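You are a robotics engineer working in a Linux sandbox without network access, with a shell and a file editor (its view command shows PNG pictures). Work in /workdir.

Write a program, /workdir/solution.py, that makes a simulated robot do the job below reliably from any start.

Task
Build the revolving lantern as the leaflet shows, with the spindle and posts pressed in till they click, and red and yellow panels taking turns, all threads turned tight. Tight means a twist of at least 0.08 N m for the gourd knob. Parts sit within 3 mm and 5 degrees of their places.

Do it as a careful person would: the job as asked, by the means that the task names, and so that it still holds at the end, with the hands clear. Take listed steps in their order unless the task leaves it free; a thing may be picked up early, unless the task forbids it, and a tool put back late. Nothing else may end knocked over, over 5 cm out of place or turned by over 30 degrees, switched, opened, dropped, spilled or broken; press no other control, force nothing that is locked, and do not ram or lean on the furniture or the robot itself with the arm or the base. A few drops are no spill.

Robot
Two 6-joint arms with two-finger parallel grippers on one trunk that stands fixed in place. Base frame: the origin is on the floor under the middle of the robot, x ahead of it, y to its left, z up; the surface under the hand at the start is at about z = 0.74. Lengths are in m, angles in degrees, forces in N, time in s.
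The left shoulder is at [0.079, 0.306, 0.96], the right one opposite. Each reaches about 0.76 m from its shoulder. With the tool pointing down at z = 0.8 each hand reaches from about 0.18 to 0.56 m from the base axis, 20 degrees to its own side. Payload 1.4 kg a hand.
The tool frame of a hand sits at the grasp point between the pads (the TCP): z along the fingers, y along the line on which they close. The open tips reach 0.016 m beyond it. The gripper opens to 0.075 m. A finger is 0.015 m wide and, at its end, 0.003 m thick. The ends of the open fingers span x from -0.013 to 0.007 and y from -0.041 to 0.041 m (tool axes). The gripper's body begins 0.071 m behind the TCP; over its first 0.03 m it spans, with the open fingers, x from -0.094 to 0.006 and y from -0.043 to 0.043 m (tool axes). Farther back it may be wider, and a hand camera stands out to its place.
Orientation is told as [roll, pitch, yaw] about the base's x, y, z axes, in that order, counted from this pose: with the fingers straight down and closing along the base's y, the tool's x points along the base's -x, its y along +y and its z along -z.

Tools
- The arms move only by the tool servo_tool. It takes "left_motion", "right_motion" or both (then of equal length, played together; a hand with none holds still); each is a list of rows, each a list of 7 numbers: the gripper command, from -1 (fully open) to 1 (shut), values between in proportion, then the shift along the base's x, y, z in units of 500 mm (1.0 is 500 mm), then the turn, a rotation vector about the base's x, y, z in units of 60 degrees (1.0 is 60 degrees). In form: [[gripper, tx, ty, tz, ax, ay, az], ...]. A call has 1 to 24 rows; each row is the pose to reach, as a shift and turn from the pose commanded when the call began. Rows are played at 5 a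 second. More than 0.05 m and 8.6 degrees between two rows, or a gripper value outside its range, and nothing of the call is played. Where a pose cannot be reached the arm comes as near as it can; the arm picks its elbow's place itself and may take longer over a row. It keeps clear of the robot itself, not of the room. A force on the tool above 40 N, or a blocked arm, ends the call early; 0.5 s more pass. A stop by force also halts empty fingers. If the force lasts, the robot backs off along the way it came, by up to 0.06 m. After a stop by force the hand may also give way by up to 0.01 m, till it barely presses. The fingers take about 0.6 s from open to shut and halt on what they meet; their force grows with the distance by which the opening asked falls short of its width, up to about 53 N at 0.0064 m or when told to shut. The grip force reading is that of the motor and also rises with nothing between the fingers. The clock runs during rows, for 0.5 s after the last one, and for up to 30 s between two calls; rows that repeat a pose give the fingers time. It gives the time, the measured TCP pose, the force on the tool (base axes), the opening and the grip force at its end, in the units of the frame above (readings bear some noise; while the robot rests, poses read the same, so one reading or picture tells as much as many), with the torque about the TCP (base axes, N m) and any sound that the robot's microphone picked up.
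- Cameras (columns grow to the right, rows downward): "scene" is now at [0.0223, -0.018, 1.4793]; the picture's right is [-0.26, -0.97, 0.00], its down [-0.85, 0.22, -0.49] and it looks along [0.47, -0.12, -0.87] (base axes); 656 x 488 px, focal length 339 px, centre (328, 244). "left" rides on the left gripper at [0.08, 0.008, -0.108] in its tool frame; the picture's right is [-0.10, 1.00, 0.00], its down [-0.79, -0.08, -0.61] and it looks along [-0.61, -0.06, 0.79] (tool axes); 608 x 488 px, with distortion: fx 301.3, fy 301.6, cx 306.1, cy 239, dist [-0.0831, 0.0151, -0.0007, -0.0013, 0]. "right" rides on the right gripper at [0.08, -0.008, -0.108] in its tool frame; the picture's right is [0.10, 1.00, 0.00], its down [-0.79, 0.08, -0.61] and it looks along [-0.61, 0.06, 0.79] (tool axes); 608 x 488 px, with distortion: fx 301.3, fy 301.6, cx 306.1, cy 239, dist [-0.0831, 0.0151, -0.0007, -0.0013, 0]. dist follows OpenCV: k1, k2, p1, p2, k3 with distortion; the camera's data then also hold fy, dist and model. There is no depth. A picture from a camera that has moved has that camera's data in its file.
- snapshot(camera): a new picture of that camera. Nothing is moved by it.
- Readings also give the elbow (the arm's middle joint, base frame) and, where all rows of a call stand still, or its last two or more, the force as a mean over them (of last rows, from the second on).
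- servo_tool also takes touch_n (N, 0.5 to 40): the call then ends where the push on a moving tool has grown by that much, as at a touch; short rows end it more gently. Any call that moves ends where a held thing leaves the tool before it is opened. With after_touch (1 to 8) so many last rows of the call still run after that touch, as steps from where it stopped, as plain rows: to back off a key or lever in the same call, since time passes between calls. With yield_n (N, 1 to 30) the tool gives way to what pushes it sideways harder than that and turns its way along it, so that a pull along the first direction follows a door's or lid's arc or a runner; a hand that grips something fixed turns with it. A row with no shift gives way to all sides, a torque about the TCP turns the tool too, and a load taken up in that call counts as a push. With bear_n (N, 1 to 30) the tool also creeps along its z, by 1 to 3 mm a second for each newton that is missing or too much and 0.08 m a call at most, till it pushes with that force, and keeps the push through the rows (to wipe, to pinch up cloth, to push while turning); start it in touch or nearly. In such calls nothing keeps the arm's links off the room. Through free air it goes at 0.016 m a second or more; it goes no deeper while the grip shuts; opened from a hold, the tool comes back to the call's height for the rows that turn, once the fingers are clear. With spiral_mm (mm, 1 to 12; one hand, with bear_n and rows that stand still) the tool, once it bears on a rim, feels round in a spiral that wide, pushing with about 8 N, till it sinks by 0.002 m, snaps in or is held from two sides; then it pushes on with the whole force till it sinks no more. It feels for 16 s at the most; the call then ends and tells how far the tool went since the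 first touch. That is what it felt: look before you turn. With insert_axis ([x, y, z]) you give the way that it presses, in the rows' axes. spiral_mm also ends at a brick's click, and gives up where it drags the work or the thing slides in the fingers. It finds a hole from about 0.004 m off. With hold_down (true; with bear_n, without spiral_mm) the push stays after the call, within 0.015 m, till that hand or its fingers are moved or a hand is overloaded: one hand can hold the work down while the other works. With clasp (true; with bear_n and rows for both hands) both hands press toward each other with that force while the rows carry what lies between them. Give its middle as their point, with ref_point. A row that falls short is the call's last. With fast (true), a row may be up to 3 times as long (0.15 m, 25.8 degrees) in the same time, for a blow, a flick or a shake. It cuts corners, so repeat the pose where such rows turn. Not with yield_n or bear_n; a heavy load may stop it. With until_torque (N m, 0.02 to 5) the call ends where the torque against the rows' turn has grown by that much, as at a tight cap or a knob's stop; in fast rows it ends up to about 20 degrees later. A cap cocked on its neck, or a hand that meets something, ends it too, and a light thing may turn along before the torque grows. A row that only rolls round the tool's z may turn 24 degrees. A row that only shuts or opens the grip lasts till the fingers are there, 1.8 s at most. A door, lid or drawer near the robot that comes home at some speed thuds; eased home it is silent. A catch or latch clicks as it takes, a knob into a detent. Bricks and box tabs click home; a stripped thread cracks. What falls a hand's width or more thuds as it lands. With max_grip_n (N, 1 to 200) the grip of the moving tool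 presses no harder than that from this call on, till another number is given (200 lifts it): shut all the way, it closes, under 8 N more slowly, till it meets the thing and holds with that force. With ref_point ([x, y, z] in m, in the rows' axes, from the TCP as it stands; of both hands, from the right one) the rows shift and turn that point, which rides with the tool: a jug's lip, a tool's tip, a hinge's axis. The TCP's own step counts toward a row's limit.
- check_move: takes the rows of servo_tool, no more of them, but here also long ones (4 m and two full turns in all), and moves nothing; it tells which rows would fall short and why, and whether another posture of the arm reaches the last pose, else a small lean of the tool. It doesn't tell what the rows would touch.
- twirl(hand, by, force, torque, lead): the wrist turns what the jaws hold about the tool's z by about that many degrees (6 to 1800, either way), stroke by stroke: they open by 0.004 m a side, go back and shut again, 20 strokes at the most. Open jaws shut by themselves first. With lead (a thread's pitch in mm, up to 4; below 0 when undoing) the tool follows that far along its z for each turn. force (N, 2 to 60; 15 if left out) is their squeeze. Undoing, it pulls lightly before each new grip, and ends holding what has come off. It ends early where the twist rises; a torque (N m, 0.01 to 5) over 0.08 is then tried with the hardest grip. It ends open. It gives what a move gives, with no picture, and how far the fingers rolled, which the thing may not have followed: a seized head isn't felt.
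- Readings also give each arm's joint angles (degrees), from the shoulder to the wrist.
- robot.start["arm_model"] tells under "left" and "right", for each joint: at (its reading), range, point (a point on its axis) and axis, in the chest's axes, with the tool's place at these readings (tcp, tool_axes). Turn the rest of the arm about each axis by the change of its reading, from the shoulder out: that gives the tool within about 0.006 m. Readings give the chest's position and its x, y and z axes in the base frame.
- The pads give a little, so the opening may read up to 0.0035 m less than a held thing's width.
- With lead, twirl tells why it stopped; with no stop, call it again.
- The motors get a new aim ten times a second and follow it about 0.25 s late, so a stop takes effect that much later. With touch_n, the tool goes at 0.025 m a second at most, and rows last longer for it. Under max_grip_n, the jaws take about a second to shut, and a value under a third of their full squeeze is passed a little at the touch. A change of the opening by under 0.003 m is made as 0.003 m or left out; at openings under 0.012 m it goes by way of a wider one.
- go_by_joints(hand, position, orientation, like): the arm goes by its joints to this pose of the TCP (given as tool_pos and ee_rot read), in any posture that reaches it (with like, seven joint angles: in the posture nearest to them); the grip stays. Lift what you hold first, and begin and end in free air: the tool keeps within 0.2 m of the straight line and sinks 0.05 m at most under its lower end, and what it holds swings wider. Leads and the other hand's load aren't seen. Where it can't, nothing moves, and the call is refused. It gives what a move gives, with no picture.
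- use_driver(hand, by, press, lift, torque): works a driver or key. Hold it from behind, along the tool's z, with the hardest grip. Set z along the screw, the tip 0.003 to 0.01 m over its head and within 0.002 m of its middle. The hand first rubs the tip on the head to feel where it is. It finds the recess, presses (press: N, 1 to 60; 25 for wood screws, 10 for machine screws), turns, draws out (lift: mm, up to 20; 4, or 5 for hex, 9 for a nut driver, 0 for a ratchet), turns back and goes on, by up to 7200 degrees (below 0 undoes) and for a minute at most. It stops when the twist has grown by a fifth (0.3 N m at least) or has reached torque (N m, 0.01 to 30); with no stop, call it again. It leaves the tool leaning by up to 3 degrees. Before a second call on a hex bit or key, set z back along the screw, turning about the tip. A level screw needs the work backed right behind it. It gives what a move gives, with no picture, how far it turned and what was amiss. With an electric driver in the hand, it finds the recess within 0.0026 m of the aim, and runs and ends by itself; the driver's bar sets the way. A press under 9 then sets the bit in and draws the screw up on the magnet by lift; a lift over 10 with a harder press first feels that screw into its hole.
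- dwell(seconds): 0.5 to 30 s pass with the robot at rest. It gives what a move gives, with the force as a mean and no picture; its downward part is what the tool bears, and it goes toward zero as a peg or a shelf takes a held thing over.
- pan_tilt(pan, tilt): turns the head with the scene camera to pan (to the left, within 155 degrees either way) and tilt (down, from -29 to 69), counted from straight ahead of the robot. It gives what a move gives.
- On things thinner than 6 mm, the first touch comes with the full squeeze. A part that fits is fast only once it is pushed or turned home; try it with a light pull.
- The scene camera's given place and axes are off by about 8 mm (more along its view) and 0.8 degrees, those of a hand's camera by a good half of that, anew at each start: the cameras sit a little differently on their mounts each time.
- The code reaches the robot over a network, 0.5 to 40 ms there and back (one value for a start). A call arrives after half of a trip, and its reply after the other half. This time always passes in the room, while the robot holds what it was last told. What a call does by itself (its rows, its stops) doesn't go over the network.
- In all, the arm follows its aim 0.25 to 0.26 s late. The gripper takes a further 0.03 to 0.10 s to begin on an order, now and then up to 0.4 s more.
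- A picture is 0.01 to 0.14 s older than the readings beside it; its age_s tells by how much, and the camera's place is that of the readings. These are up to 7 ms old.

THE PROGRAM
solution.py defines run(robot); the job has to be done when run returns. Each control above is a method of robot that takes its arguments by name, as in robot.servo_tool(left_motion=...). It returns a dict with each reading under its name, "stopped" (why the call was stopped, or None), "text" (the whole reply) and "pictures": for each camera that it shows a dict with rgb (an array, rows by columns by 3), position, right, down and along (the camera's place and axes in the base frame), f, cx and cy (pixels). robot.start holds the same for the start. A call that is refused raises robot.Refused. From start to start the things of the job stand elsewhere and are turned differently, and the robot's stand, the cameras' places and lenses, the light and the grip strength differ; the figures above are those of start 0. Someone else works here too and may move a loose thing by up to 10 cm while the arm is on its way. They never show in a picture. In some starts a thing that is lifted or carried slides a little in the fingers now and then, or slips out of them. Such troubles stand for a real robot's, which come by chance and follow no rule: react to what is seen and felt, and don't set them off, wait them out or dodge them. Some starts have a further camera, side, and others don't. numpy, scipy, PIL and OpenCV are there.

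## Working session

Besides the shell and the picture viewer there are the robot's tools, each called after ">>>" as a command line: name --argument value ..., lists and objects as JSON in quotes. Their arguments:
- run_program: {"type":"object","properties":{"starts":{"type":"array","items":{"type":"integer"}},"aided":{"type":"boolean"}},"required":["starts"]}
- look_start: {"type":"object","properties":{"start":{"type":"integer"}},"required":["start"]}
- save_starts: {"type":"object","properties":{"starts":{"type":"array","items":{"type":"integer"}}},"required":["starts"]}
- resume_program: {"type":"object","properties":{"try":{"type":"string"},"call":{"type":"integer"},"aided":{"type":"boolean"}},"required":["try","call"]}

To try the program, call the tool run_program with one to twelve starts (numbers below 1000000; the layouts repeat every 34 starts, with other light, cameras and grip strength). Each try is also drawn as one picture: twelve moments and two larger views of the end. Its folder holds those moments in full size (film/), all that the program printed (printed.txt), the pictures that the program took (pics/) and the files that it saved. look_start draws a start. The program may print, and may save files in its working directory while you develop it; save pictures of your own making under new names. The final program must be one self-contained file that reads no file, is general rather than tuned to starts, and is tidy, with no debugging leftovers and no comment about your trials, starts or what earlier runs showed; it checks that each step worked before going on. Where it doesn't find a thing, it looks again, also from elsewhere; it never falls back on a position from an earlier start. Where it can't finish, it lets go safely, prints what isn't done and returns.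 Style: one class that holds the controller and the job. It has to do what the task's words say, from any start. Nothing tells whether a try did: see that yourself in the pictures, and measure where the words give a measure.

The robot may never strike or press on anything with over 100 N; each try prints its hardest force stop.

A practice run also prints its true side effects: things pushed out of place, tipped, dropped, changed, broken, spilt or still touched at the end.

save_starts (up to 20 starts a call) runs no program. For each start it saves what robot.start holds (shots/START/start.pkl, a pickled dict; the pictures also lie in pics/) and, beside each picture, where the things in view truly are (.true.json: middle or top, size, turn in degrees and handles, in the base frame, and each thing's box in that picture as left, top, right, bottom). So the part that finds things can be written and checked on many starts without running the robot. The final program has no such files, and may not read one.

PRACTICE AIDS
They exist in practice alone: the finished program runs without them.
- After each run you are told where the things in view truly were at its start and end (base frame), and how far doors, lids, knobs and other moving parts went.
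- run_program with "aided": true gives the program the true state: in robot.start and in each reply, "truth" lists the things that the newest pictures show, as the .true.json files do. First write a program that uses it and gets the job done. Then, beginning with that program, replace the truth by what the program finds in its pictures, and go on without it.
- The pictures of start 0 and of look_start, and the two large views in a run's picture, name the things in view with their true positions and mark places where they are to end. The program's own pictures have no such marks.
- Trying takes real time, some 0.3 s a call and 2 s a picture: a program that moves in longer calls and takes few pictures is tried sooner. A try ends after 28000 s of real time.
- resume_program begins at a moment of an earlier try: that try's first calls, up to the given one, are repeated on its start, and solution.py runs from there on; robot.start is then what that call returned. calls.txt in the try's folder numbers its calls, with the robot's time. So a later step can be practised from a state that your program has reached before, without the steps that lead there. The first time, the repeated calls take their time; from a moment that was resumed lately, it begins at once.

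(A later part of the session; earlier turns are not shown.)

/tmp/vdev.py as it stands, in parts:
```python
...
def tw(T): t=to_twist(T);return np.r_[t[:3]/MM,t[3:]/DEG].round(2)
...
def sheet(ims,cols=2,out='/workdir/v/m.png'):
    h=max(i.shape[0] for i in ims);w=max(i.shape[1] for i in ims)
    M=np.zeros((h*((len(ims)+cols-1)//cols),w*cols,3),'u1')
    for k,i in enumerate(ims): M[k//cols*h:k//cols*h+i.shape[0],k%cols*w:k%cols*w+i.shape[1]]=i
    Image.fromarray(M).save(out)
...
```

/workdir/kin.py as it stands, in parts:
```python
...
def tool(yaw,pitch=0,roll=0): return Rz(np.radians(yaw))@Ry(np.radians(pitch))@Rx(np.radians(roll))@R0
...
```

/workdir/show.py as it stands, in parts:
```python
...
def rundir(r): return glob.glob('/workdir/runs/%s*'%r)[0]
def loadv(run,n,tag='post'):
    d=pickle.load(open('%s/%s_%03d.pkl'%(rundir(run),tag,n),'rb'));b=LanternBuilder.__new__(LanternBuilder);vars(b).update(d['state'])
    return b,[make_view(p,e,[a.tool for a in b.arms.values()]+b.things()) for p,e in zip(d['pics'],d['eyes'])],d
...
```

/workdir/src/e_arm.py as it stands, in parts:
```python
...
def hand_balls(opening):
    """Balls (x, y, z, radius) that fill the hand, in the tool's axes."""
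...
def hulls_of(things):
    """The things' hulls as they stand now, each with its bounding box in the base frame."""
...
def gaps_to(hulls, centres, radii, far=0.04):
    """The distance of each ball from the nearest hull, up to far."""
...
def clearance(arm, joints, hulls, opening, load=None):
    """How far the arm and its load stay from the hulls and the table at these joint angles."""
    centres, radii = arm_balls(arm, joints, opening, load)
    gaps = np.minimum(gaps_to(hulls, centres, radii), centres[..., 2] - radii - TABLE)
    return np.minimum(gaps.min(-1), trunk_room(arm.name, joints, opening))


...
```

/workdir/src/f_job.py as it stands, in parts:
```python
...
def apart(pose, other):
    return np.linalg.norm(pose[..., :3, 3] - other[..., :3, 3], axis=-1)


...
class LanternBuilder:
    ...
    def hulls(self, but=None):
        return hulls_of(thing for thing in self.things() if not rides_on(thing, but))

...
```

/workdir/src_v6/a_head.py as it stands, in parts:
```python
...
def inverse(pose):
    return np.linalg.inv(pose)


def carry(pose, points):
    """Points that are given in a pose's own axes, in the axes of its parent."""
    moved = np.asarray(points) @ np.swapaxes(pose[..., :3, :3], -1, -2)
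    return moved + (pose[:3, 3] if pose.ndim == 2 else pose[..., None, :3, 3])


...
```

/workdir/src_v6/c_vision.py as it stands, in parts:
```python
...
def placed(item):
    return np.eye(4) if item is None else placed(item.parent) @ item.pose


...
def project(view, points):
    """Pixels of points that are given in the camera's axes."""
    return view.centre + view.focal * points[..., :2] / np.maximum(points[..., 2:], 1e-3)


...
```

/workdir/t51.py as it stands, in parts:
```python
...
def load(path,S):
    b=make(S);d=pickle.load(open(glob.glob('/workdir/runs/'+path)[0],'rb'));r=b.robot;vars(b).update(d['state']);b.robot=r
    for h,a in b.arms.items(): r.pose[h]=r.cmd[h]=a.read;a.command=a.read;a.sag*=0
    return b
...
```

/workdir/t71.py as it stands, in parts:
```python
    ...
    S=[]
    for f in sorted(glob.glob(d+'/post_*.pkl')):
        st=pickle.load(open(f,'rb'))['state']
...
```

```bash
cd /workdir; ls runs/032_start374 | head -30; ls runs/032_start374/film runs/032_start374/pics | tail -30; grep -n "knob\|ring" runs/032_start374/log.txt | grep "FIND\|PLAN" | cut -c1-200 | head -20; cat devrun.py
```

```text
calls.txt
film
film.png
log.txt
mark_clear_site_009.pkl
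mark_crown_479.pkl
mark_panel_1_350.pkl
mark_panel_2_373.pkl
mark_panel_3_403.pkl
mark_panel_4_454.pkl
mark_panel_5_327.pkl
mark_panel_6_430.pkl
mark_post_1_139.pkl
mark_post_2_169.pkl
mark_post_3_199.pkl
mark_post_4_230.pkl
mark_post_5_268.pkl
mark_post_6_299.pkl
mark_ring_084.pkl
mark_rotor_107.pkl
mark_screw_knob_544.pkl
mark_spindle_056.pkl
mark_study_panels_302.pkl
mark_survey_009.pkl
mark_trouble_400.pkl
mark_trouble_490.pkl
mark_trouble_501.pkl
mark_trouble_511.pkl
mark_trouble_522.pkl
mark_trouble_534.pkl
538_right.json
538_right.png
541_right.json
541_right.png
545_right.json
545_right.png
549_right.json
549_right.png
551_right.json
551_right.png
554_right.json
554_right.png
560_right.json
560_right.png
562_right.json
562_right.png
565_right.json
565_right.png
572_right.json
572_right.png
574_right.json
574_right.png
578_right.json
578_right.png
584_right.json
584_right.png
586_right.json
586_right.png
589_right.json
589_right.png
8:FIND ring True 0.4s seen 0.97/39 [ 426.75 -627.05  740.     -0.     -0.     74.75]
9:FIND knob True 1.0s seen 0.78/28 [ 384.09 -531.67  740.      0.     -0.      0.57]
73:PLAN ring 1 0.0s cost 7.8 right [ 426.58 -625.29  759.     19.     10.72 -119.93] [310.76 -52.22 777.03 -18.85  10.85 118.96]
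589:FIND knob True 1.4s seen 0.96/99 [ 375.14 -541.9   754.    -41.39   82.93   41.39]
590:PLAN knob 1 0.0s cost 4.4 right [ 385.04 -528.74  762.82  -16.65   33.36   51.24] [ 240.   -534.17  759.75  -34.4   -34.4   -85.15]
604:FIND knob True 1.4s seen 0.93/67 [ 375.44 -542.05  754.    -41.67   82.83   41.67]
605:PLAN knob 1 0.0s cost 4.3 right [ 385.26 -528.83  762.82  -16.76   33.32   51.59] [ 240.   -534.17  759.75  -34.4   -34.4   -85.15]
618:FIND knob True 1.4s seen 0.98/56 [ 375.18 -541.9   754.    -41.34   82.94   41.34]
619:PLAN knob 1 0.0s cost 4.5 right [ 385.09 -528.75  762.82  -16.63   33.36   51.18] [ 240.   -534.17  759.75  -34.4   -34.4   -85.15]
633:FIND knob True 1.4s seen 0.98/70 [ 375.15 -541.94  754.    -41.31   82.95   41.31]
634:PLAN knob 1 0.0s cost 4.4 right [ 385.07 -528.8   762.82  -16.62   33.37   51.14] [ 240.   -534.17  759.75  -34.4   -34.4   -85.15]
648:FIND knob True 1.3s seen 0.93/57 [ 375.54 -542.12  754.    -41.29   82.96   41.29]
649:PLAN knob 1 0.0s cost 4.4 right [ 385.47 -528.98  762.82  -16.61   33.37   51.11] [ 240.   -534.17  759.75  -34.4   -34.4   -85.15]
664:FIND knob True 1.4s seen 0.98/47 [ 375.83 -541.52  754.    -41.93   82.74   41.93]
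665:PLAN knob 1 0.0s cost 4.3 right [ 385.56 -528.24  762.82  -16.87   33.29   51.92] [ 240.   -534.17  759.75  -34.4   -34.4   -85.15]
"""Development wrapper: logs calls and looks, keeps checkpoints."""
exec(open('/workdir/vdev.py').read())
import traceback
LOG=open('log.txt','w');VIEWS=[]
def log(*a):
    print(*a,file=LOG);LOG.flush()
class Proxy:
    def __init__(s,robot): s._r=robot;s.start=robot.start;s.Refused=robot.Refused;s.n=0;s.truth=robot.start.get('truth');s.pics=[]
    def __getattr__(s,name):
        def call(**k):
            s.n+=1
            try: r=getattr(s._r,name)(**k)
            except s.Refused as e:
                log('#%d'%s.n,name,'REFUSED',e);raise
            if name in('snapshot','check_move') and (r.get('heard') or 'heard' in r['text']): log('  #%d %s HEARD'%(s.n,name),r.get('heard'),r['text'][:300])
            if name=='snapshot': s.truth=r.get('truth');s.pics=s.pics[-1:]+[r['pictures'][k['camera']]];return r
            if name=='check_move': return r
            hs=[h for h in SIDE if h+'_motion' in k or k.get('hand')==h];o=''
            for h in hs:
                rows=k.get(h+'_motion')
                if rows: o+=' %s %drows g%.0f d%s r%s'%(h[0],len(rows),(1-rows[-1][0])*37.5,(np.array(rows[-1][1:4])*500).round(1),(np.array(rows[-1][4:])*60).round(1))
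                o+=' -> %s F%s M%s w%.1f'%((np.array(r[h+'_tool_pos'])*1000).round(1),r[h+'_ft_force'],r[h+'_moment'],r[h+'_gripper_width']*1000)
            ex={a:b for a,b in r.items() if not a.startswith(('left_','right_','chest','head')) and a not in('t','text','truth','pictures') and 'allow' not in a and b is not None}
            log('  #%d t%.1f %s%s'%(s.n,r.get('t',0),'' if name=='servo_tool' else name,o),{a:b for a,b in k.items() if 'motion' not in a} or '',ex or '')
            return r
        return call
class Dev(LanternBuilder):
    def dump(s,tag,view=None):
        st={k:v for k,v in vars(s).items() if k not in('robot','reply')}
        views=view if isinstance(view,list) else [view] if view else []
        pickle.dump(dict(state=st,pics=s.robot.pics[-len(views):] if views else [],truth=s.robot.truth,eyes=[v.eye for v in views],n=s.robot.n),open('%s_%03d.pkl'%(tag,s.robot.n),'wb'))
    def look(s,arm,*a,**k):
        t0=time.process_time();T=arm.tool.pose.copy();G=arm.grip.pose.copy();B={n:placed(t) for n,t in s.kit.items()}
        for t in s.kit.values(): t.total=0
        pre=pickle.dumps({k:v for k,v in vars(s).items() if k not in('robot','reply')});v=super().look(arm,*a,**k)
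        pickle.dump(dict(state=pre,hand=arm.name,loose=[t.name for t in a],k=k),open('pre_%03d.pkl'%s.robot.n,'wb'))
        log('LOOK #%d %s %.2fs tool%s'%(s.robot.n,arm.name,time.process_time()-t0,tw(inverse(T)@arm.tool.pose)),'grip%s'%tw(inverse(G)@arm.grip.pose) if arm.load else '',
            'all %.2f'%(sum(t.count for t in s.kit.values() if t.total)/max(1,sum(t.total for t in s.kit.values()))),
            ' '.join('%s:%.2f/%d%s'%(n.replace(' ',''),t.seen,t.total,'(%.1f)'%(1000*np.linalg.norm(placed(t)[:3,3]-B[n][:3,3]))) for n,t in s.kit.items() if t.total>10 and(t.parent is None or t is arm.load or any(t is x for x in a))))
        s.dump('post',s.views[-(2 if k.get('watched') else 1):])
        return v
    def hand_view(s,arm):
        v=super().hand_view(arm);VIEWS[:]=VIEWS[-1:]+[v];return v
    @property
    def views(s): return VIEWS
    def report(s,thing,seat,tag=''): log('rel'+tag,thing.name,tw(inverse(placed(seat))@placed(thing)),'seen %.2f'%thing.seen)
    def height(s,arm,seat): s.report(arm.load,seat);return super().height(arm,seat)
    def let_go(s,arm,seat,*a):
        t=arm.load;super().let_go(arm,seat,*a);s.report(t,seat,'eased')
    def find_load(s,arm,views):
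        G=arm.grip.pose;r=super().find_load(arm,views)
        if r is not G: log('SLID',arm.load.name,tw(inverse(G)@r))
        return r
    def attempt(s,step,*a,**k):
        def wrapped(*a):
            try: step(*a)
            except (RuntimeError,s.robot.Refused) as e:
                log('TROUBLE',e,[f.name for f in traceback.extract_tb(e.__traceback__)][1:]);s.mark('trouble');raise
        r=super().attempt(wrapped,*a,**k)
        if step.__name__ not in('park','back_off'): s.mark(str(a[0]) if a and isinstance(a[0],str) else step.__name__)
        return r
    def plans(s,thing,starts,*a,**k):
        t0=time.process_time();r=super().plans(thing,starts,*a,**k);p=min(r,key=lambda p:p.cost)
        log('PLAN',thing.name,len(starts),'%.1fs cost %.1f'%(time.process_time()-t0,p.cost),*((p.arm.name,tw(placed(thing)@p.grasp@FINGERS_DOWN),tw(a[0][p.goal]@p.grasp@FINGERS_DOWN)) if p.cost<1e9 else ()));return r
    def find(s,view,thing,near=None):
        t0=time.process_time();r=super().find(view,thing,near);log('FIND',thing.name,r,'%.1fs seen %.2f/%d'%(time.process_time()-t0,thing.seen,thing.total),tw(thing.pose));return r
    def mark(s,tag):
        log('=== MARK',tag,'call',s.robot.n,'t',s.reply['t']);s.dump('mark_'+tag.replace(' ','_'))
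    @classmethod
    def make(cls,robot,resume=None):
        p=Proxy(robot)
        if resume is None: return cls(p)
        s=cls.__new__(cls);d=pickle.load(open(glob.glob('/workdir/runs/'+resume)[0],'rb'));s.pressed_in=set();s.fitting=None;s.generator=np.random.default_rng(0);vars(s).update(d['state']);s.robot=p;p.n=d['n']
        for t in s.kit.values():
            t.hulls=KINDS[t.kind][1];t.haunts=getattr(t,'haunts',[])
            if t.kind!='panel': t.solids=KINDS[t.kind][0]()
        if 't' in robot.start: s.note(robot.start)
        return s
def guarded(f):
    def run(robot):
        try: f(robot)
        except Exception:
            log(traceback.format_exc());print(traceback.format_exc()[-200:])
    return run
```

```bash
cd /workdir; cat show.py; ls runs/032_start374/pics | grep png | sed -n '1,400p' | tr '\n' ' ' | tail -c 700; sed -n 1,60p runs/032_start374/calls.txt | tail -3; grep -n "^48[0-9]\|^ *48[0-9]" runs/032_start374/calls.txt | cut -c1-150
```

```text
from vdev import *
def rundir(r): return glob.glob('/workdir/runs/%s*'%r)[0]
def loadv(run,n,tag='post'):
    d=pickle.load(open('%s/%s_%03d.pkl'%(rundir(run),tag,n),'rb'));b=LanternBuilder.__new__(LanternBuilder);vars(b).update(d['state'])
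    return b,[make_view(p,e,[a.tool for a in b.arms.values()]+b.things()) for p,e in zip(d['pics'],d['eyes'])],d
def replay(run,n):
    d=pickle.load(open('%s/post_%03d.pkl'%(rundir(run),n),'rb'));p=pickle.load(open('%s/pre_%03d.pkl'%(rundir(run),n),'rb'))
    b=LanternBuilder.__new__(LanternBuilder);vars(b).update(pickle.loads(p['state']));pics=list(d['pics'])
    b.robot=Record(snapshot=lambda camera:{'pictures':{camera:pics.pop(0)}});a=b.arms[p['hand']]
    return b,a,lambda:b.look(a,*[b.kit[n] for n in p['loose']],**p['k'])
if __name__=='__main__':
    ims=[];opt=dict(s=1,box=None,cols=3,raw=0,tag='post',only=None,at=None,m=25);opt.update(eval('dict(%s)'%(sys.argv[3] if len(sys.argv)>3 else '')))
    for n in eval(sys.argv[2]):
        b,vs,d=loadv(sys.argv[1],n,opt['tag'])
        for k,v in enumerate(vs):
            if opt['only'] not in(None,k): continue
            box=opt['box'] if not opt['at'] else around(v,b.kit[opt['at']],opt['m'])
            im=np.ascontiguousarray(draw(v,[] if opt["raw"] else v.bodies,opt["s"],box,v.eye.parent is not None));cv2.putText(im,str(n),(5,20),0,.6,(255,255,0),2);ims.append(im)
    sheet(ims,opt['cols'])
 415_right.png 418_right.png 424_right.png 425_left.png 430_right.png 431_left.png 440_right.png 441_left.png 444_left.png 446_right.png 451_right.png 458_right.png 459_left.png 463_right.png 464_left.png 472_right.png 473_left.png 475_right.png 478_right.png 485_right.png 486_left.png 489_right.png 490_left.png 497_right.png 498_left.png 500_left.png 503_left.png 509_left.png 510_right.png 512_left.png 513_right.png 523_left.png 524_right.png 527_right.png 529_right.png 532_right.png 538_right.png 541_right.png 545_right.png 549_right.png 551_right.png 554_right.png 560_right.png 562_right.png 565_right.png 572_right.png 574_right.png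 578_right.png 584_right.png 586_right.png 589_right.png 58 71.1 s servo_tool
59 71.1 s snapshot
60 72.2 s servo_tool
480:480 519.9 s servo_tool
481:481 523.1 s servo_tool
482:482 523.1 s snapshot
483:483 528.0 s servo_tool
484:484 528.0 s snapshot
485:485 528.9 s servo_tool
486:486 529.9 s servo_tool
487:487 529.9 s snapshot
488:488 530.8 s servo_tool
489:489 531.5 s servo_tool
```

```bash
cd /workdir; python3 show.py 032_start374 "[482,484,487,493]" "s=1,cols=2" 2>&1 | tail -5
```

```text
(no output)
```

View /workdir/v/m.png

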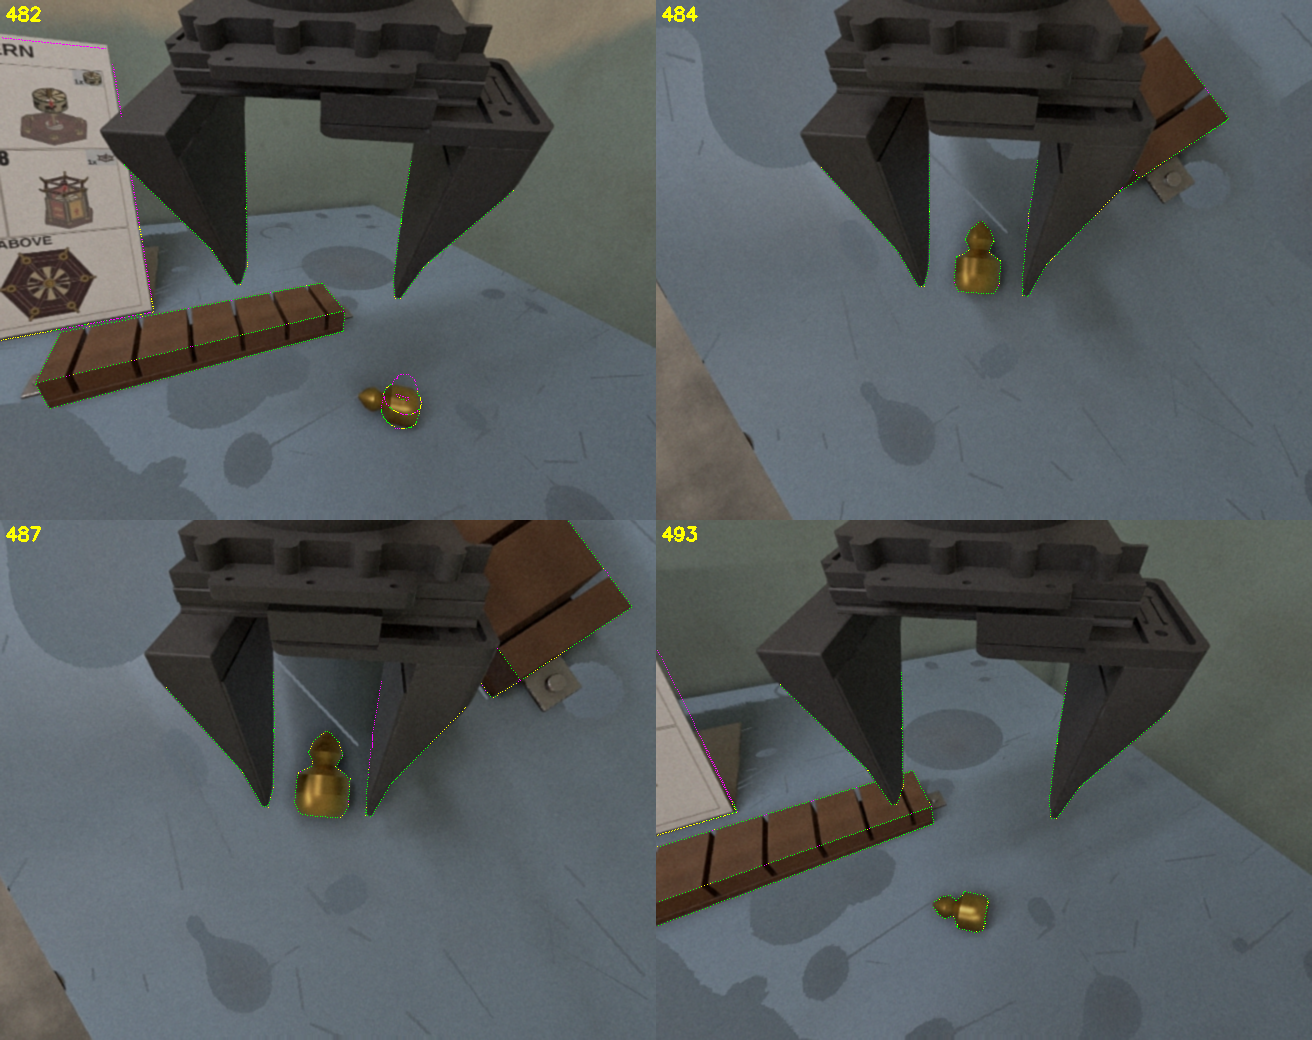

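View /workdir/runs/032_start374/film.png

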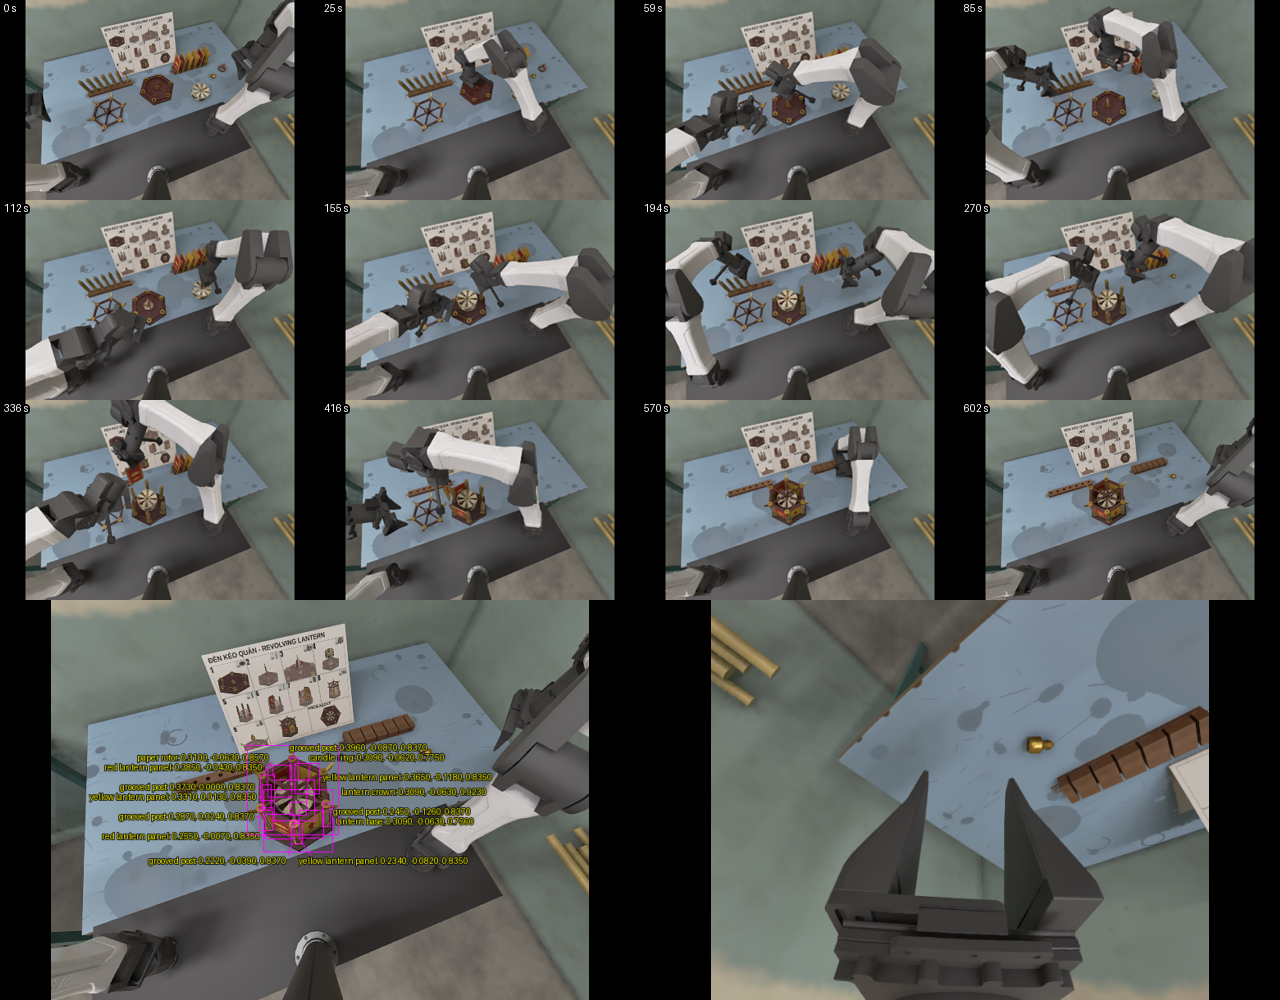

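```bash
cd /workdir; cat src/d_parts.py; cat > t80.py <<'E'
from show import *
np.set_printoptions(precision=1,suppress=True,linewidth=170)
for n in (487,499):
    b,vs,d=loadv('032_start374',n);a=b.arms['right'];r=b.kit['panel rack']
    print('tool',tw(a.tool.pose@FINGERS_DOWN),'clear',1000*clearance(a,a.joints,b.hulls(b.kit['knob']),a.width))
    balls=hand_balls(a.width);g=gaps_to(hulls_of([r]),carry(a.tool.pose,balls[:,:3]),balls[:,3])
    for k in np.argsort(g)[:4]: print(balls[k]*1000,g[k]*1000)
    for h in r.hulls:
        c=np.array([[x,y,z] for x in(-1,1) for y in(-1,1) for z in(1,)])*(h.half+(h.radius,h.radius,0))
        print(1000*carry(inverse(a.tool.pose)@r.pose@h.pose,c))
    goal=placed(b.kit['knob'])@RIGHTING['knob'].poses
    k=apart(goal,a.tool.pose).argmin();print('goal',tw(inverse(a.tool.pose)@goal[k]))
E
python3 t80.py
```

```text
# ---------------------------------------------------------------- the parts, in mm

CORNERS = np.arange(0, 360, 60)
SOCKET_RADIUS = 90 * MM
APOTHEM = 77.9
CANDLE_RADIUS = 20.5


def base_solids():
    solids = [solid("maroon", polygon(115, 6), 1, 17.7)]
    for angle in CORNERS:
        solids.append(solid("gold", polygon(13.8, 6, 30), 17.7, 31.7,
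                            place=turn(z=angle) @ shift(SOCKET_RADIUS)))
        solids.append(solid("maroon", rectangle(APOTHEM - 5.6, APOTHEM + 5.7, -35, 35), 17.7, 30.6,
                            place=turn(z=angle + 30)))
    return solids + lathe("gold", [(17.7, 10.9), (31.5, 10.9), (33, 9.4)])


def spindle_solids():
    return (lathe("wood", [(0, 4.5), (2, 5.9), (90, 5.9), (93, 2.9)], 12)
            + lathe("steel", [(93, 2.15), (122, 2.15), (125, 0.6)], 8))


def ring_solids():
    solids = lathe("steel", [(0, 28), (14, 28)], 32)
    for angle in (0, 120, 240):
        solids += lathe("red", [(14, 5), (31.3, 5)], 10, turn(z=angle) @ shift(CANDLE_RADIUS * MM))
    return solids


def rotor_solids():
    return lathe("drum", [(0, 52), (49.3, 52)], 48) + lathe("wood", [(49.3, 8.2), (77, 8.2)], 14)


def post_solids():
    solids = lathe("wood", [(0, 5), (2, 6.6), (12.4, 6.6), (141.2, 6)], 6)
    for angle in (0, 60, 120):
        fin = rectangle(-9.7, 9.7, -1.4, 1.4)
        solids.append(solid("wood", fin, 12.4, 138.2, place=turn(z=angle)))
        solids.append(solid("wood", fin, 138.2, 141.2, fin * (1, 0.15), turn(z=angle)))
    return solids + lathe("wood", [(141.2, 3.8), (149, 3.8), (156, 1)], 10)


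def panel_solids():
    return [solid("wood", rectangle(-39, 39, 0, 124), -1.5, 1.5, place=turn(x=90)),
            solid("yellow", rectangle(-31.2, 31.2, 7.8, 116.2), -1.55, 1.55, place=turn(x=90))]


def crown_solids():
    solids = lathe("maroon", [(0, 14.6), (31.5, 14.6), (33, 13.1)]) + lathe("steel", [(33, 3), (43, 3)], 8)
    for angle in CORNERS:
        solids += lathe("gold", [(0, 11.6), (9.2, 11.6)], 16, turn(z=angle) @ shift(SOCKET_RADIUS))
        solids.append(solid("maroon", rectangle(APOTHEM - 5.9, APOTHEM + 5.9, -36, 36), 0, 8.8,
                            place=turn(z=angle + 30)))
        solids.append(solid("maroon", rectangle(10, 82, -3.8, 3.8), 0, 8, place=turn(z=angle)))
    return solids


def knob_solids():
    return lathe("gold", [(0, 11.2), (5, 14), (20.3, 13.8), (25.2, 5.7), (31.8, 9), (38.3, 6.4),
                          (43.6, 0.8)])


def leaflet_solids():
    return [solid("paper", rectangle(0, 3, -211.6, 211.6), 0, 303, place=turn(y=30))]


def hull(half_x, half_y, z0, z1, radius=0.0, place=np.eye(4)):
    """A box with rounded upright edges that the arms keep clear of."""
    return Record(pose=place @ shift(z=(z0 + z1) / 2 * MM), radius=radius * MM,
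                  half=np.array([half_x, half_y, (z1 - z0) / 2]) * MM)


KINDS = {
    "base": (base_solids, [hull(0, 0, 0, 17.7, 112), hull(0, 0, 0, 33, 11)]
             + [hull(8, 52, 0, 31.7, 4, turn(z=angle + 30) @ shift(APOTHEM * MM)) for angle in CORNERS]),
    "spindle": (spindle_solids, [hull(0, 0, 0, 93, 6), hull(0, 0, 93, 125, 2.2)]),
    "ring": (ring_solids, [hull(0, 0, 0, 14, 28), hull(0, 0, 14, 34, 25.5)]),
    "rotor": (rotor_solids, [hull(0, 0, 0, 50, 52), hull(0, 0, 50, 77, 8.2)]),
    "post": (post_solids, [hull(0, 0, 0, 141, 10), hull(0, 0, 141, 156, 4)]),
    "panel": (panel_solids, [hull(39, 1.5, 0, 124)]),
    "crown": (crown_solids, [hull(0, 0, 0, 9, 102), hull(0, 0, 0, 43, 14.6)]
              + [hull(11, 3, 0, 28, 0, turn(z=angle) @ shift(0.11)) for angle in CORNERS]),
    "knob": (knob_solids, [hull(0, 0, 0, 22, 14), hull(0, 0, 22, 43.6, 9)]),
    "post rack": (lambda: [solid("rack", rectangle(-18.2, 18.2, -140, 140), 0, 19.1)],
                  [hull(18.2, 140, 0, 19.1), hull(9, 158, 0, 6)]),
    "panel rack": (lambda: [solid("rack", rectangle(-30, 30, -125, 125), 0, 27)],
                   [hull(30, 125, 0, 27), hull(9, 143, 0, 6)]),
    "trunk": (lambda: [solid("finger", rectangle(40, 162, -435, 435), 800, 862, traced=False)],
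              [hull(160, 435, 795, 865), hull(0, 0, 865, 1500, 45)]
              + [hull(0, 0, 865, 1070, 68, shift(0.06, 0.3 * side)) for side in (1, -1)]),
    "leaflet": (leaflet_solids, [hull(5, 214, 0, 306, 0, turn(y=30))]),
}

IN_RACK = {"spindle": doubt_of([0.4, 0.4, 0.05], [1.0, 1.0, 0.1]),
           "post": doubt_of([0.4, 0.4, 0.05], [0.6, 0.6, 3.0]),
           "panel": doubt_of([0.7, 0.7, 0.05], [1.8, 0.05, 1.0])}


def on_table(thing, place=2.5, angle=1.5):
    """The doubt of a thing that rests on the table, from mm and degrees; a small one's turn is less sure."""
    axes = block_diag(thing.pose[:3, :3], thing.pose[:3, :3])
    angle *= max(1, 0.12 / np.linalg.norm(thing.skin, axis=1).max())
    return axes.T @ doubt_of([place, place, 0.05], [0.02, 0.02, angle]) @ axes


def make_thing(kind, pose=np.eye(4), parent=None, doubt=None):
    """A frame with the solids that cameras see and the hulls that arms avoid."""
    build, hulls = KINDS[kind]
    thing = frame(pose.copy(), parent, build(), doubt)
    thing.kind, thing.hulls = kind, hulls
    ends = np.concatenate([part.corners[part.edges] for part in thing.solids])
    points = np.linspace(ends[:, 0], ends[:, 1], 14).reshape(-1, 3)
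    thing.skin = points[np.unique(np.round(points / 0.012), axis=0, return_index=True)[1]]
    return thing


def make_kit():
    """All things of the job, with the spindle, posts and panels in their racks."""
    kit = {kind: make_thing(kind) for kind in
           ("base", "crown", "rotor", "post rack", "panel rack", "leaflet", "ring", "knob", "trunk")}
    kit["spindle"] = make_thing("spindle", shift(0, -0.12, 0.004), kit["post rack"], IN_RACK["spindle"])
    for k in range(6):
        kit[f"post {k + 1}"] = make_thing("post", shift(0, 0.04 * k - 0.08, 0.006),
                                          kit["post rack"], IN_RACK["post"])
        kit[f"panel {k + 1}"] = make_thing("panel", shift(0, 0.105 - 0.042 * k, 0.008),
                                           kit["panel rack"], IN_RACK["panel"])
    for name, thing in kit.items():
        thing.name, thing.known, thing.haunts = name, name == "trunk", []
    return kit


def is_known(thing):
    """Whether a thing's place is known; one in a hand always is."""
    return getattr(lineage(thing)[-1], "known", True)
tool [ 384.1 -528.2  773.9  -16.9   33.8   51.4] clear 13.514777087888802
[-80. -31. -85.  16.] 13.51477708788847
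[-63.  -37.5 -54.    8.5] 19.292471345314617
[-80. -10. -85.  16.] 22.294488738898554
[-62. -31. -85.  16.] 26.84755500813344
[[ -48.9  -90.   -27.5]
 [-207.1   64.6 -144.2]
 [ -78.7 -137.1  -49.5]
 [-236.8   17.4 -166.2]]
[[ -60.5 -117.6   -9.9]
 [-241.3   59.2 -143.4]
 [ -69.4 -131.8  -16.5]
 [-250.3   45.  -150. ]]
goal [-7.2 -1.3  8.4 -0.1 -0.4  0.2]
tool [ 386.3 -528.9  777.3  -17.    33.    51.5] clear 17.602040753437866
[-80. -31. -85.  16.] 17.60204075343772
[-63.  -37.5 -54.    8.5] 19.962343854825733
[-80. -10. -85.  16.] 24.761871648526895
[-53.1 -34.7 -40.    7.1] 29.416065489820557
[[ -50.3  -87.8  -22.9]
 [-209.9   65.4 -139.3]
 [ -80.3 -135.2  -44.3]
 [-239.8   18.  -160.6]]
[[ -61.6 -115.4   -5. ]
 [-244.2   60.  -138.1]
 [ -70.6 -129.6  -11.4]
 [-253.1   45.8 -144.5]]
goal [-8.2  0.6 11.9 -0.4  0.1  0. ]
```

```bash
cd /workdir; cat vdev.py | head -60; sed -n 1,120p src/c_vision.py
```

```text
import glob,pickle,json,time,os,sys
for _f in sorted(glob.glob('/workdir/src/[a-z]_*.py')):
    exec(compile(open(_f).read(),_f,'exec'))
from PIL import Image,ImageDraw
np.set_printoptions(precision=3,suppress=True,linewidth=170)
def tw(T): t=to_twist(T);return np.r_[t[:3]/MM,t[3:]/DEG].round(2)
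def draw(view,bodies,s=2,box=None,rot=True):
    im=cv2.resize(view.rgb.astype('u1'),None,fx=s,fy=s,interpolation=cv2.INTER_CUBIC)
    e=trace(view,bodies,2.5) if bodies else None
    if e is not None and len(e.pixels):
        g,w=match(view,e,2);o=np.linalg.norm(g-e.pixels,axis=1)
        for p,oo,ww in zip(e.pixels,o,w):
            c=(0,255,0) if ww>.3 and abs(oo)<.7 else (255,255,0) if ww>.3 else (255,0,255)
            q=np.round((p+.5)*s-.5).astype(int)
            if 0<=q[0]<im.shape[1]-1 and 0<=q[1]<im.shape[0]-1: im[q[1]:q[1]+(s>2)+1,q[0]:q[0]+(s>2)+1]=c
    if box is not None:
        box=np.maximum(np.array(box),0).astype(int);im=im[box[1]*s:box[3]*s,box[0]*s:box[2]*s]
    return (im[::-1,::-1] if rot else im).copy()
def around(view,body,m=12):
    p=pixels_of(view,carry(placed(body),np.concatenate([s.corners for s in body.solids])))
    return np.r_[p.min(0)-m,p.max(0)+m]
def sheet(ims,cols=2,out='/workdir/v/m.png'):
    h=max(i.shape[0] for i in ims);w=max(i.shape[1] for i in ims)
    M=np.zeros((h*((len(ims)+cols-1)//cols),w*cols,3),'u1')
    for k,i in enumerate(ims): M[k//cols*h:k//cols*h+i.shape[0],k%cols*w:k%cols*w+i.shape[1]]=i
    Image.fromarray(M).save(out)
def shape_fit2(P,keys,items,iters=3,reach=2.5,prior=3.0,spacing=3):
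    """items: (sights, free, priors); sights: (view, body, make)"""
    P=dict(P);P0=dict(P)
    for it in range(iters):
        cache={}
        def get(make):
            if make not in cache:
                S=make(P);ed=lambda S:np.concatenate([s.corners[s.edges] for s in S if s.traced]);A=ed(S)
                cache[make]=S,A,np.stack([(ed(make({**P,k:P[k]+.05}))-A)/.05 for k in keys],-1)
            return cache[make]
        H=np.eye(len(keys))/prior**2;g=np.array([(P0[k]-P[k])/prior**2 for k in keys]);res=[]
        for sights,free,pri in items:
            for view,body,make in sights:
                if make: body.solids=get(make)[0]
            for _ in range(2):
                found=[];mk=[]
                for view,body,make in sights:
                    e=trace(view,[body],spacing)
                    if len(e.pixels)<5: continue
                    found.append((view,e,*match(view,e,reach)));mk.append(make)
                adjust(found,free,pri,reach/2.5)
            st=block_diag(*[inverse(f.doubt) for f in free])
            dr=np.concatenate([to_twist(inverse(p)@f.pose) for p,f in zip(pri,free)])
            Hpp=st.copy();Hps=np.zeros((len(st),len(keys)));gp=-st@dr
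            for (view,e,goal,w),make in zip(found,mk):
                px,Jp=edge_rows(view,e,free);Js=np.zeros((len(px),len(keys)))
                if make:
                    S,A,dA=get(make)
                    d=A[:,1]-A[:,0];L=(d*d).sum(1)+1e-14
                    t=(((e.points[:,None]-A[:,0])*d).sum(2)/L).clip(0,1)
                    j=np.linalg.norm(e.points[:,None]-A[:,0]-t[...,None]*d,axis=2).argmin(1);t=t[np.arange(len(j)),j][:,None,None]
                    dP=dA[j,0]*(1-t)+dA[j,1]*t
                    loose=frame(np.eye(4),e.bodies[0]);e2=Record(**{**vars(e),'bodies':[loose]})
                    Js=np.einsum('ni,nik->nk',edge_rows(view,e2,[loose])[1][:,:3],dP)


# ---------------------------------------------------------------- solids and frames

COLOURS = {name: np.array(tone) for name, tone in {
    "table": (-0.13, -0.10, 5.0), "maroon": (0.33, 0.05, 4.35), "gold": (0.20, 0.68, 4.8),
    "wood": (0.16, 0.36, 4.8), "rack": (0.24, 0.26, 4.4), "red": (0.80, 0.15, 4.4),
    "yellow": (0.18, 0.65, 4.7), "steel": (0.05, 0.06, 4.8), "paper": (0.05, 0.05, 5.3),
    "drum": (0.04, 0.16, 4.9), "finger": (0.03, 0.03, 4.0),
}.items()}
TONE_WEIGHT = np.array([1.0, 1.0, 0.3])


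def polygon(radius, sides=20, start=0.0):
    angles = start * DEG + np.arange(sides) * 2 * np.pi / sides
    return radius * np.c_[np.cos(angles), np.sin(angles)]


def rectangle(x0, x1, y0, y1):
    return np.array([[x0, y0], [x1, y0], [x1, y1], [x0, y1]], float)


def solid(colour, lower, z0, z1, upper=None, place=None, traced=True):
    """A convex solid between two outlines (mm, anticlockwise). Untraced ones only hide others."""
    upper = lower if upper is None else upper
    n = len(lower)
    corners = np.r_[np.c_[lower, np.full(n, z0)], np.c_[upper, np.full(n, z1)]] * MM
    corners = corners if place is None else carry(place, corners)
    i, j = np.arange(n), (np.arange(n) + 1) % n
    normals = np.cross(corners[j + n] - corners[i], corners[i + n] - corners[j])
    axis = np.cross(corners[1] - corners[0], corners[2] - corners[1])
    normals = np.r_[normals, [-axis, axis]]
    normals /= np.linalg.norm(normals, axis=1, keepdims=True)
    return Record(
        colour=colour, corners=corners, normals=normals, traced=traced,
        offsets=(normals @ corners.T).max(1),
        edges=np.r_[np.c_[i, j], np.c_[i + n, j + n], np.c_[j, j + n]],
        faces=np.r_[np.c_[i, i * 0 + n], np.c_[i, i * 0 + n + 1], np.c_[i, j]])


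def lathe(colour, profile, sides=20, place=None, traced=True):
    """Solids of a turned shape; the profile lists (height, radius) in mm."""
    return [solid(colour, polygon(r0, sides), z0, z1, polygon(r1, sides), place, traced)
            for (z0, r0), (z1, r1) in zip(profile, profile[1:]) if z1 > z0]


def frame(pose, parent=None, solids=(), doubt=None):
    """A frame that may carry solids. Its doubt, a covariance in its own axes, lets a fit move it."""
    return Record(pose=pose, parent=parent, solids=list(solids), doubt=doubt,
                  seen=0.0, count=0, total=0)


def lineage(item):
    return [] if item is None else [item] + lineage(item.parent)


def rides_on(item, other):
    return any(link is other for link in lineage(item))


def placed(item):
    return np.eye(4) if item is None else placed(item.parent) @ item.pose


def hang(item, parent):
    """Gives the frame another parent and leaves it where it is."""
    item.pose, item.parent = inverse(placed(parent)) @ placed(item), parent


# ---------------------------------------------------------------- pictures

def camera_pose(picture):
    pose = shift(*picture["position"])
    axes = np.c_[picture["right"], picture["down"], picture["along"]]
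    pose[:3, :3] = Rotation.from_matrix(axes).as_matrix()
    return pose


def make_view(picture, eye, bodies=()):
    """An undistorted picture with its tones (two of colour, one of brightness), seen from eye."""
    rgb = np.asarray(picture["rgb"], np.float32)
    focal, centre = picture["f"], np.array([picture["cx"], picture["cy"]])
    if picture.get("dist") is not None:
        lens = np.array([[focal, 0, centre[0]], [0, picture.get("fy", focal), centre[1]], [0, 0, 1]])
        flat = np.array([[focal, 0, centre[0] + 24], [0, focal, centre[1] + 16], [0, 0, 1]])
        size = (rgb.shape[1] + 48, rgb.shape[0] + 32)
        maps = cv2.initUndistortRectifyMap(lens, np.asarray(picture["dist"], float), None, flat,
                                           size, cv2.CV_32FC1)
        valid = ((maps[0] > 1) & (maps[0] < rgb.shape[1] - 2)
                 & (maps[1] > 1) & (maps[1] < rgb.shape[0] - 2))
        rgb = cv2.remap(rgb, *maps, cv2.INTER_CUBIC, borderMode=cv2.BORDER_REPLICATE).clip(0, 255)
        centre = centre + (24, 16)
    else:
        valid = np.ones(rgb.shape[:2], bool)
    rgb = cv2.GaussianBlur(rgb, (0, 0), 0.6)
    log = np.log(rgb + 10)
    tones = np.dstack([log[..., 0] - log[..., 1], log[..., 1] - log[..., 2], log.mean(2)])
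    coarse = cv2.resize(tones, None, fx=0.125, fy=0.125, interpolation=cv2.INTER_AREA).reshape(-1, 3)
    blueness = -coarse @ (1, 2, 0)
    on_table_top = blueness > max(np.percentile(blueness, 96) - 0.16, 0.1)
    if on_table_top.mean() > 0.03:
        tones += (COLOURS["table"] - np.median(coarse[on_table_top], axis=0)).astype(np.float32)
    return Record(rgb=rgb, tones=tones, valid=valid.astype(np.float32), focal=focal,
                  centre=centre - 0.5, eye=eye, bodies=list(bodies))


def project(view, points):
    """Pixels of points that are given in the camera's axes."""
    return view.centre + view.focal * points[..., :2] / np.maximum(points[..., 2:], 1e-3)


def pixels_of(view, points):
    return project(view, carry(inverse(placed(view.eye)), points))


def rays_of(view, pixels):
    return np.c_[(pixels - view.centre) / view.focal, np.ones(len(pixels))]


def on_level(view, pixels, height):
```

```bash
cd /workdir; cat > t81.py <<'E'
from show import *
import re
run=sys.argv[1];sel=eval(sys.argv[2]);ims=[]
L=[]
for f in sorted(glob.glob(rundir(run)+'/post_*.pkl')):
    n=int(f[-7:-4]);d=pickle.load(open(f,'rb'))
    if len(d['pics'])<2: continue
    b,vs,d=loadv(run,n)
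    for v in vs:
        a=[a for a in b.arms.values() if a.eye is not v.eye][0]
        c=carry(inverse(placed(v.eye)),carry(a.tool.pose,[-.044,0,-.08]));p=project(v,c)
        e=carry(inverse(a.tool.pose),placed(v.eye)[:3,3])
        if c[2]>0 and 90<p[0]<560 and 90<p[1]<430: L.append((n,a.name,v,a,p,c[2],e))
for k,(n,h,v,a,p,z,e) in enumerate(L):
    if not sel: print(k,n,h,p.round(),round(z,2),(e*1000).round(),a.width)
    if k in sel:
        s=3;im=cv2.resize((255*(v.rgb/255)**.6).astype('u1'),None,fx=s,fy=s,interpolation=cv2.INTER_CUBIC)
        balls=hand_balls(a.width);c=carry(inverse(placed(v.eye)),carry(a.tool.pose,balls[:,:3]));q=project(v,c)
        m=np.zeros(im.shape[:2],'u1')
        for qq,cc,bb in zip(q,c,balls): cv2.circle(m,tuple(((qq+.5)*s).astype(int)),int(s*v.focal*bb[3]/cc[2]),255,-1)
        cs,_=cv2.findContours(m,cv2.RETR_LIST,cv2.CHAIN_APPROX_NONE);cv2.drawContours(im,cs,-1,(0,255,0),1)
        x,y=(p*s).astype(int);im=np.ascontiguousarray(im[max(y-320,0):y+320,max(x-320,0):x+320][::-1,::-1]);cv2.putText(im,'%d %s %s'%(n,h,(e*1000).round()),(5,20),0,.6,(255,255,0),2);ims.append(im)
if ims: sheet(ims,3)
E
python3 t81.py 032_start374 "[]"
```

```text
0 39 right [394. 363.] 0.28 [-120.  281.   14.] 0.0039
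1 42 right [392. 350.] 0.28 [-126.  278.    5.] 0.0039
2 56 right [391. 365.] 0.28 [-125.  278.   20.] 0.0207
3 71 right [231. 340.] 0.31 [-224. -288.  -98.] 0.0531
4 75 right [229. 225.] 0.33 [-187. -291. -216.] 0.0531
5 84 right [230. 325.] 0.31 [-213. -289. -111.] 0.075
6 96 right [423. 388.] 0.28 [ 25. 305. -12.] 0.0159
7 100 right [419. 319.] 0.29 [ 22. 306. -75.] 0.0159
8 107 right [418. 324.] 0.29 [ 19. 306. -70.] 0.0498
9 121 right [260. 419.] 0.31 [ 47. 341. -22.] 0.0174
10 124 right [260. 393.] 0.31 [ 29. 339. -49.] 0.0174
11 139 right [265. 426.] 0.3 [ 49. 339. -27.] 0.0303
12 152 left [405. 388.] 0.31 [-247. -251.   38.] 0.0171
13 155 left [405. 359.] 0.31 [-258. -249.    9.] 0.0171
14 169 left [408. 391.] 0.31 [-248. -249.   41.] 0.0303
15 181 left [407. 383.] 0.3 [ -76. -326.   12.] 0.0171
16 184 left [406. 351.] 0.31 [ -84. -327.  -19.] 0.0171
17 199 left [404. 395.] 0.31 [ -64. -328.   25.] 0.0303
18 212 left [371. 411.] 0.33 [ -52. -356.   53.] 0.0171
19 215 left [372. 382.] 0.34 [ -63. -358.   26.] 0.0171
20 230 left [369. 410.] 0.34 [ -54. -359.   49.] 0.0303
21 243 left [304. 374.] 0.3 [-224. -266.  -15.] 0.0171
22 246 left [306. 347.] 0.32 [-234. -270.  -39.] 0.0171
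23 255 left [307. 344.] 0.32 [-237. -274.  -43.] 0.0171
24 268 left [303. 375.] 0.31 [-223. -271.  -16.] 0.0303
25 281 left [344. 285.] 0.34 [-181. -304. -140.] 0.0171
26 284 left [348. 263.] 0.35 [-194. -305. -162.] 0.0171
27 299 left [344. 286.] 0.34 [-180. -308. -137.] 0.0303
28 316 left [450. 387.] 0.26 [-211. -180.   96.] 0.0747
29 316 right [265. 413.] 0.27 [-169.  210.  113.] 0.0021
30 320 left [449. 405.] 0.25 [-200. -184.  103.] 0.0747
31 320 right [261. 398.] 0.27 [-176.  208.  101.] 0.0021
32 327 right [257. 290.] 0.28 [-228.  206.   17.] 0.0222
33 339 right [293. 412.] 0.29 [ 28. 314.   4.] 0.0021
34 343 right [293. 391.] 0.29 [ 22. 309. -15.] 0.0021
35 350 right [289. 290.] 0.3 [ -22.  308. -101.] 0.0222
36 362 right [323. 375.] 0.29 [-173.  249.   61.] 0.0021
37 366 right [320. 351.] 0.29 [-183.  247.   42.] 0.0021
38 373 right [315. 252.] 0.31 [-222.  248.  -48.] 0.0222
39 385 right [376. 385.] 0.32 [158. 285. -91.] 0.0021
40 390 right [372. 365.] 0.32 [ 146.  287. -108.] 0.0021
41 400 right [363. 277.] 0.34 [  98.  290. -186.] 0.0222
42 417 left [287. 405.] 0.28 [-271.  108.  114.] 0.0747
43 417 right [407. 412.] 0.27 [-271.  -72.  127.] 0.0021
44 422 left [286. 417.] 0.27 [-262.  107.  118.] 0.0747
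45 422 right [405. 402.] 0.27 [-271.  -72.  115.] 0.0021
46 430 right [390. 291.] 0.29 [-314.  -77.   24.] 0.0222
47 443 right [457. 272.] 0.4 [-104.  427.  -72.] 0.0021
48 447 right [457. 261.] 0.39 [-107.  424.  -88.] 0.0021
49 454 right [450. 186.] 0.41 [-150.  423. -182.] 0.0222
50 466 left [379. 301.] 0.34 [-245. -273.  -10.] 0.0288
51 469 left [383. 279.] 0.34 [-261. -269.  -37.] 0.0288
52 479 left [383. 302.] 0.33 [-251. -262.   -3.] 0.0558
```

```bash
cd /workdir; python3 t81.py 032_start374 "[5,8,20,52,46,49]"
```

```text
(no output)
```

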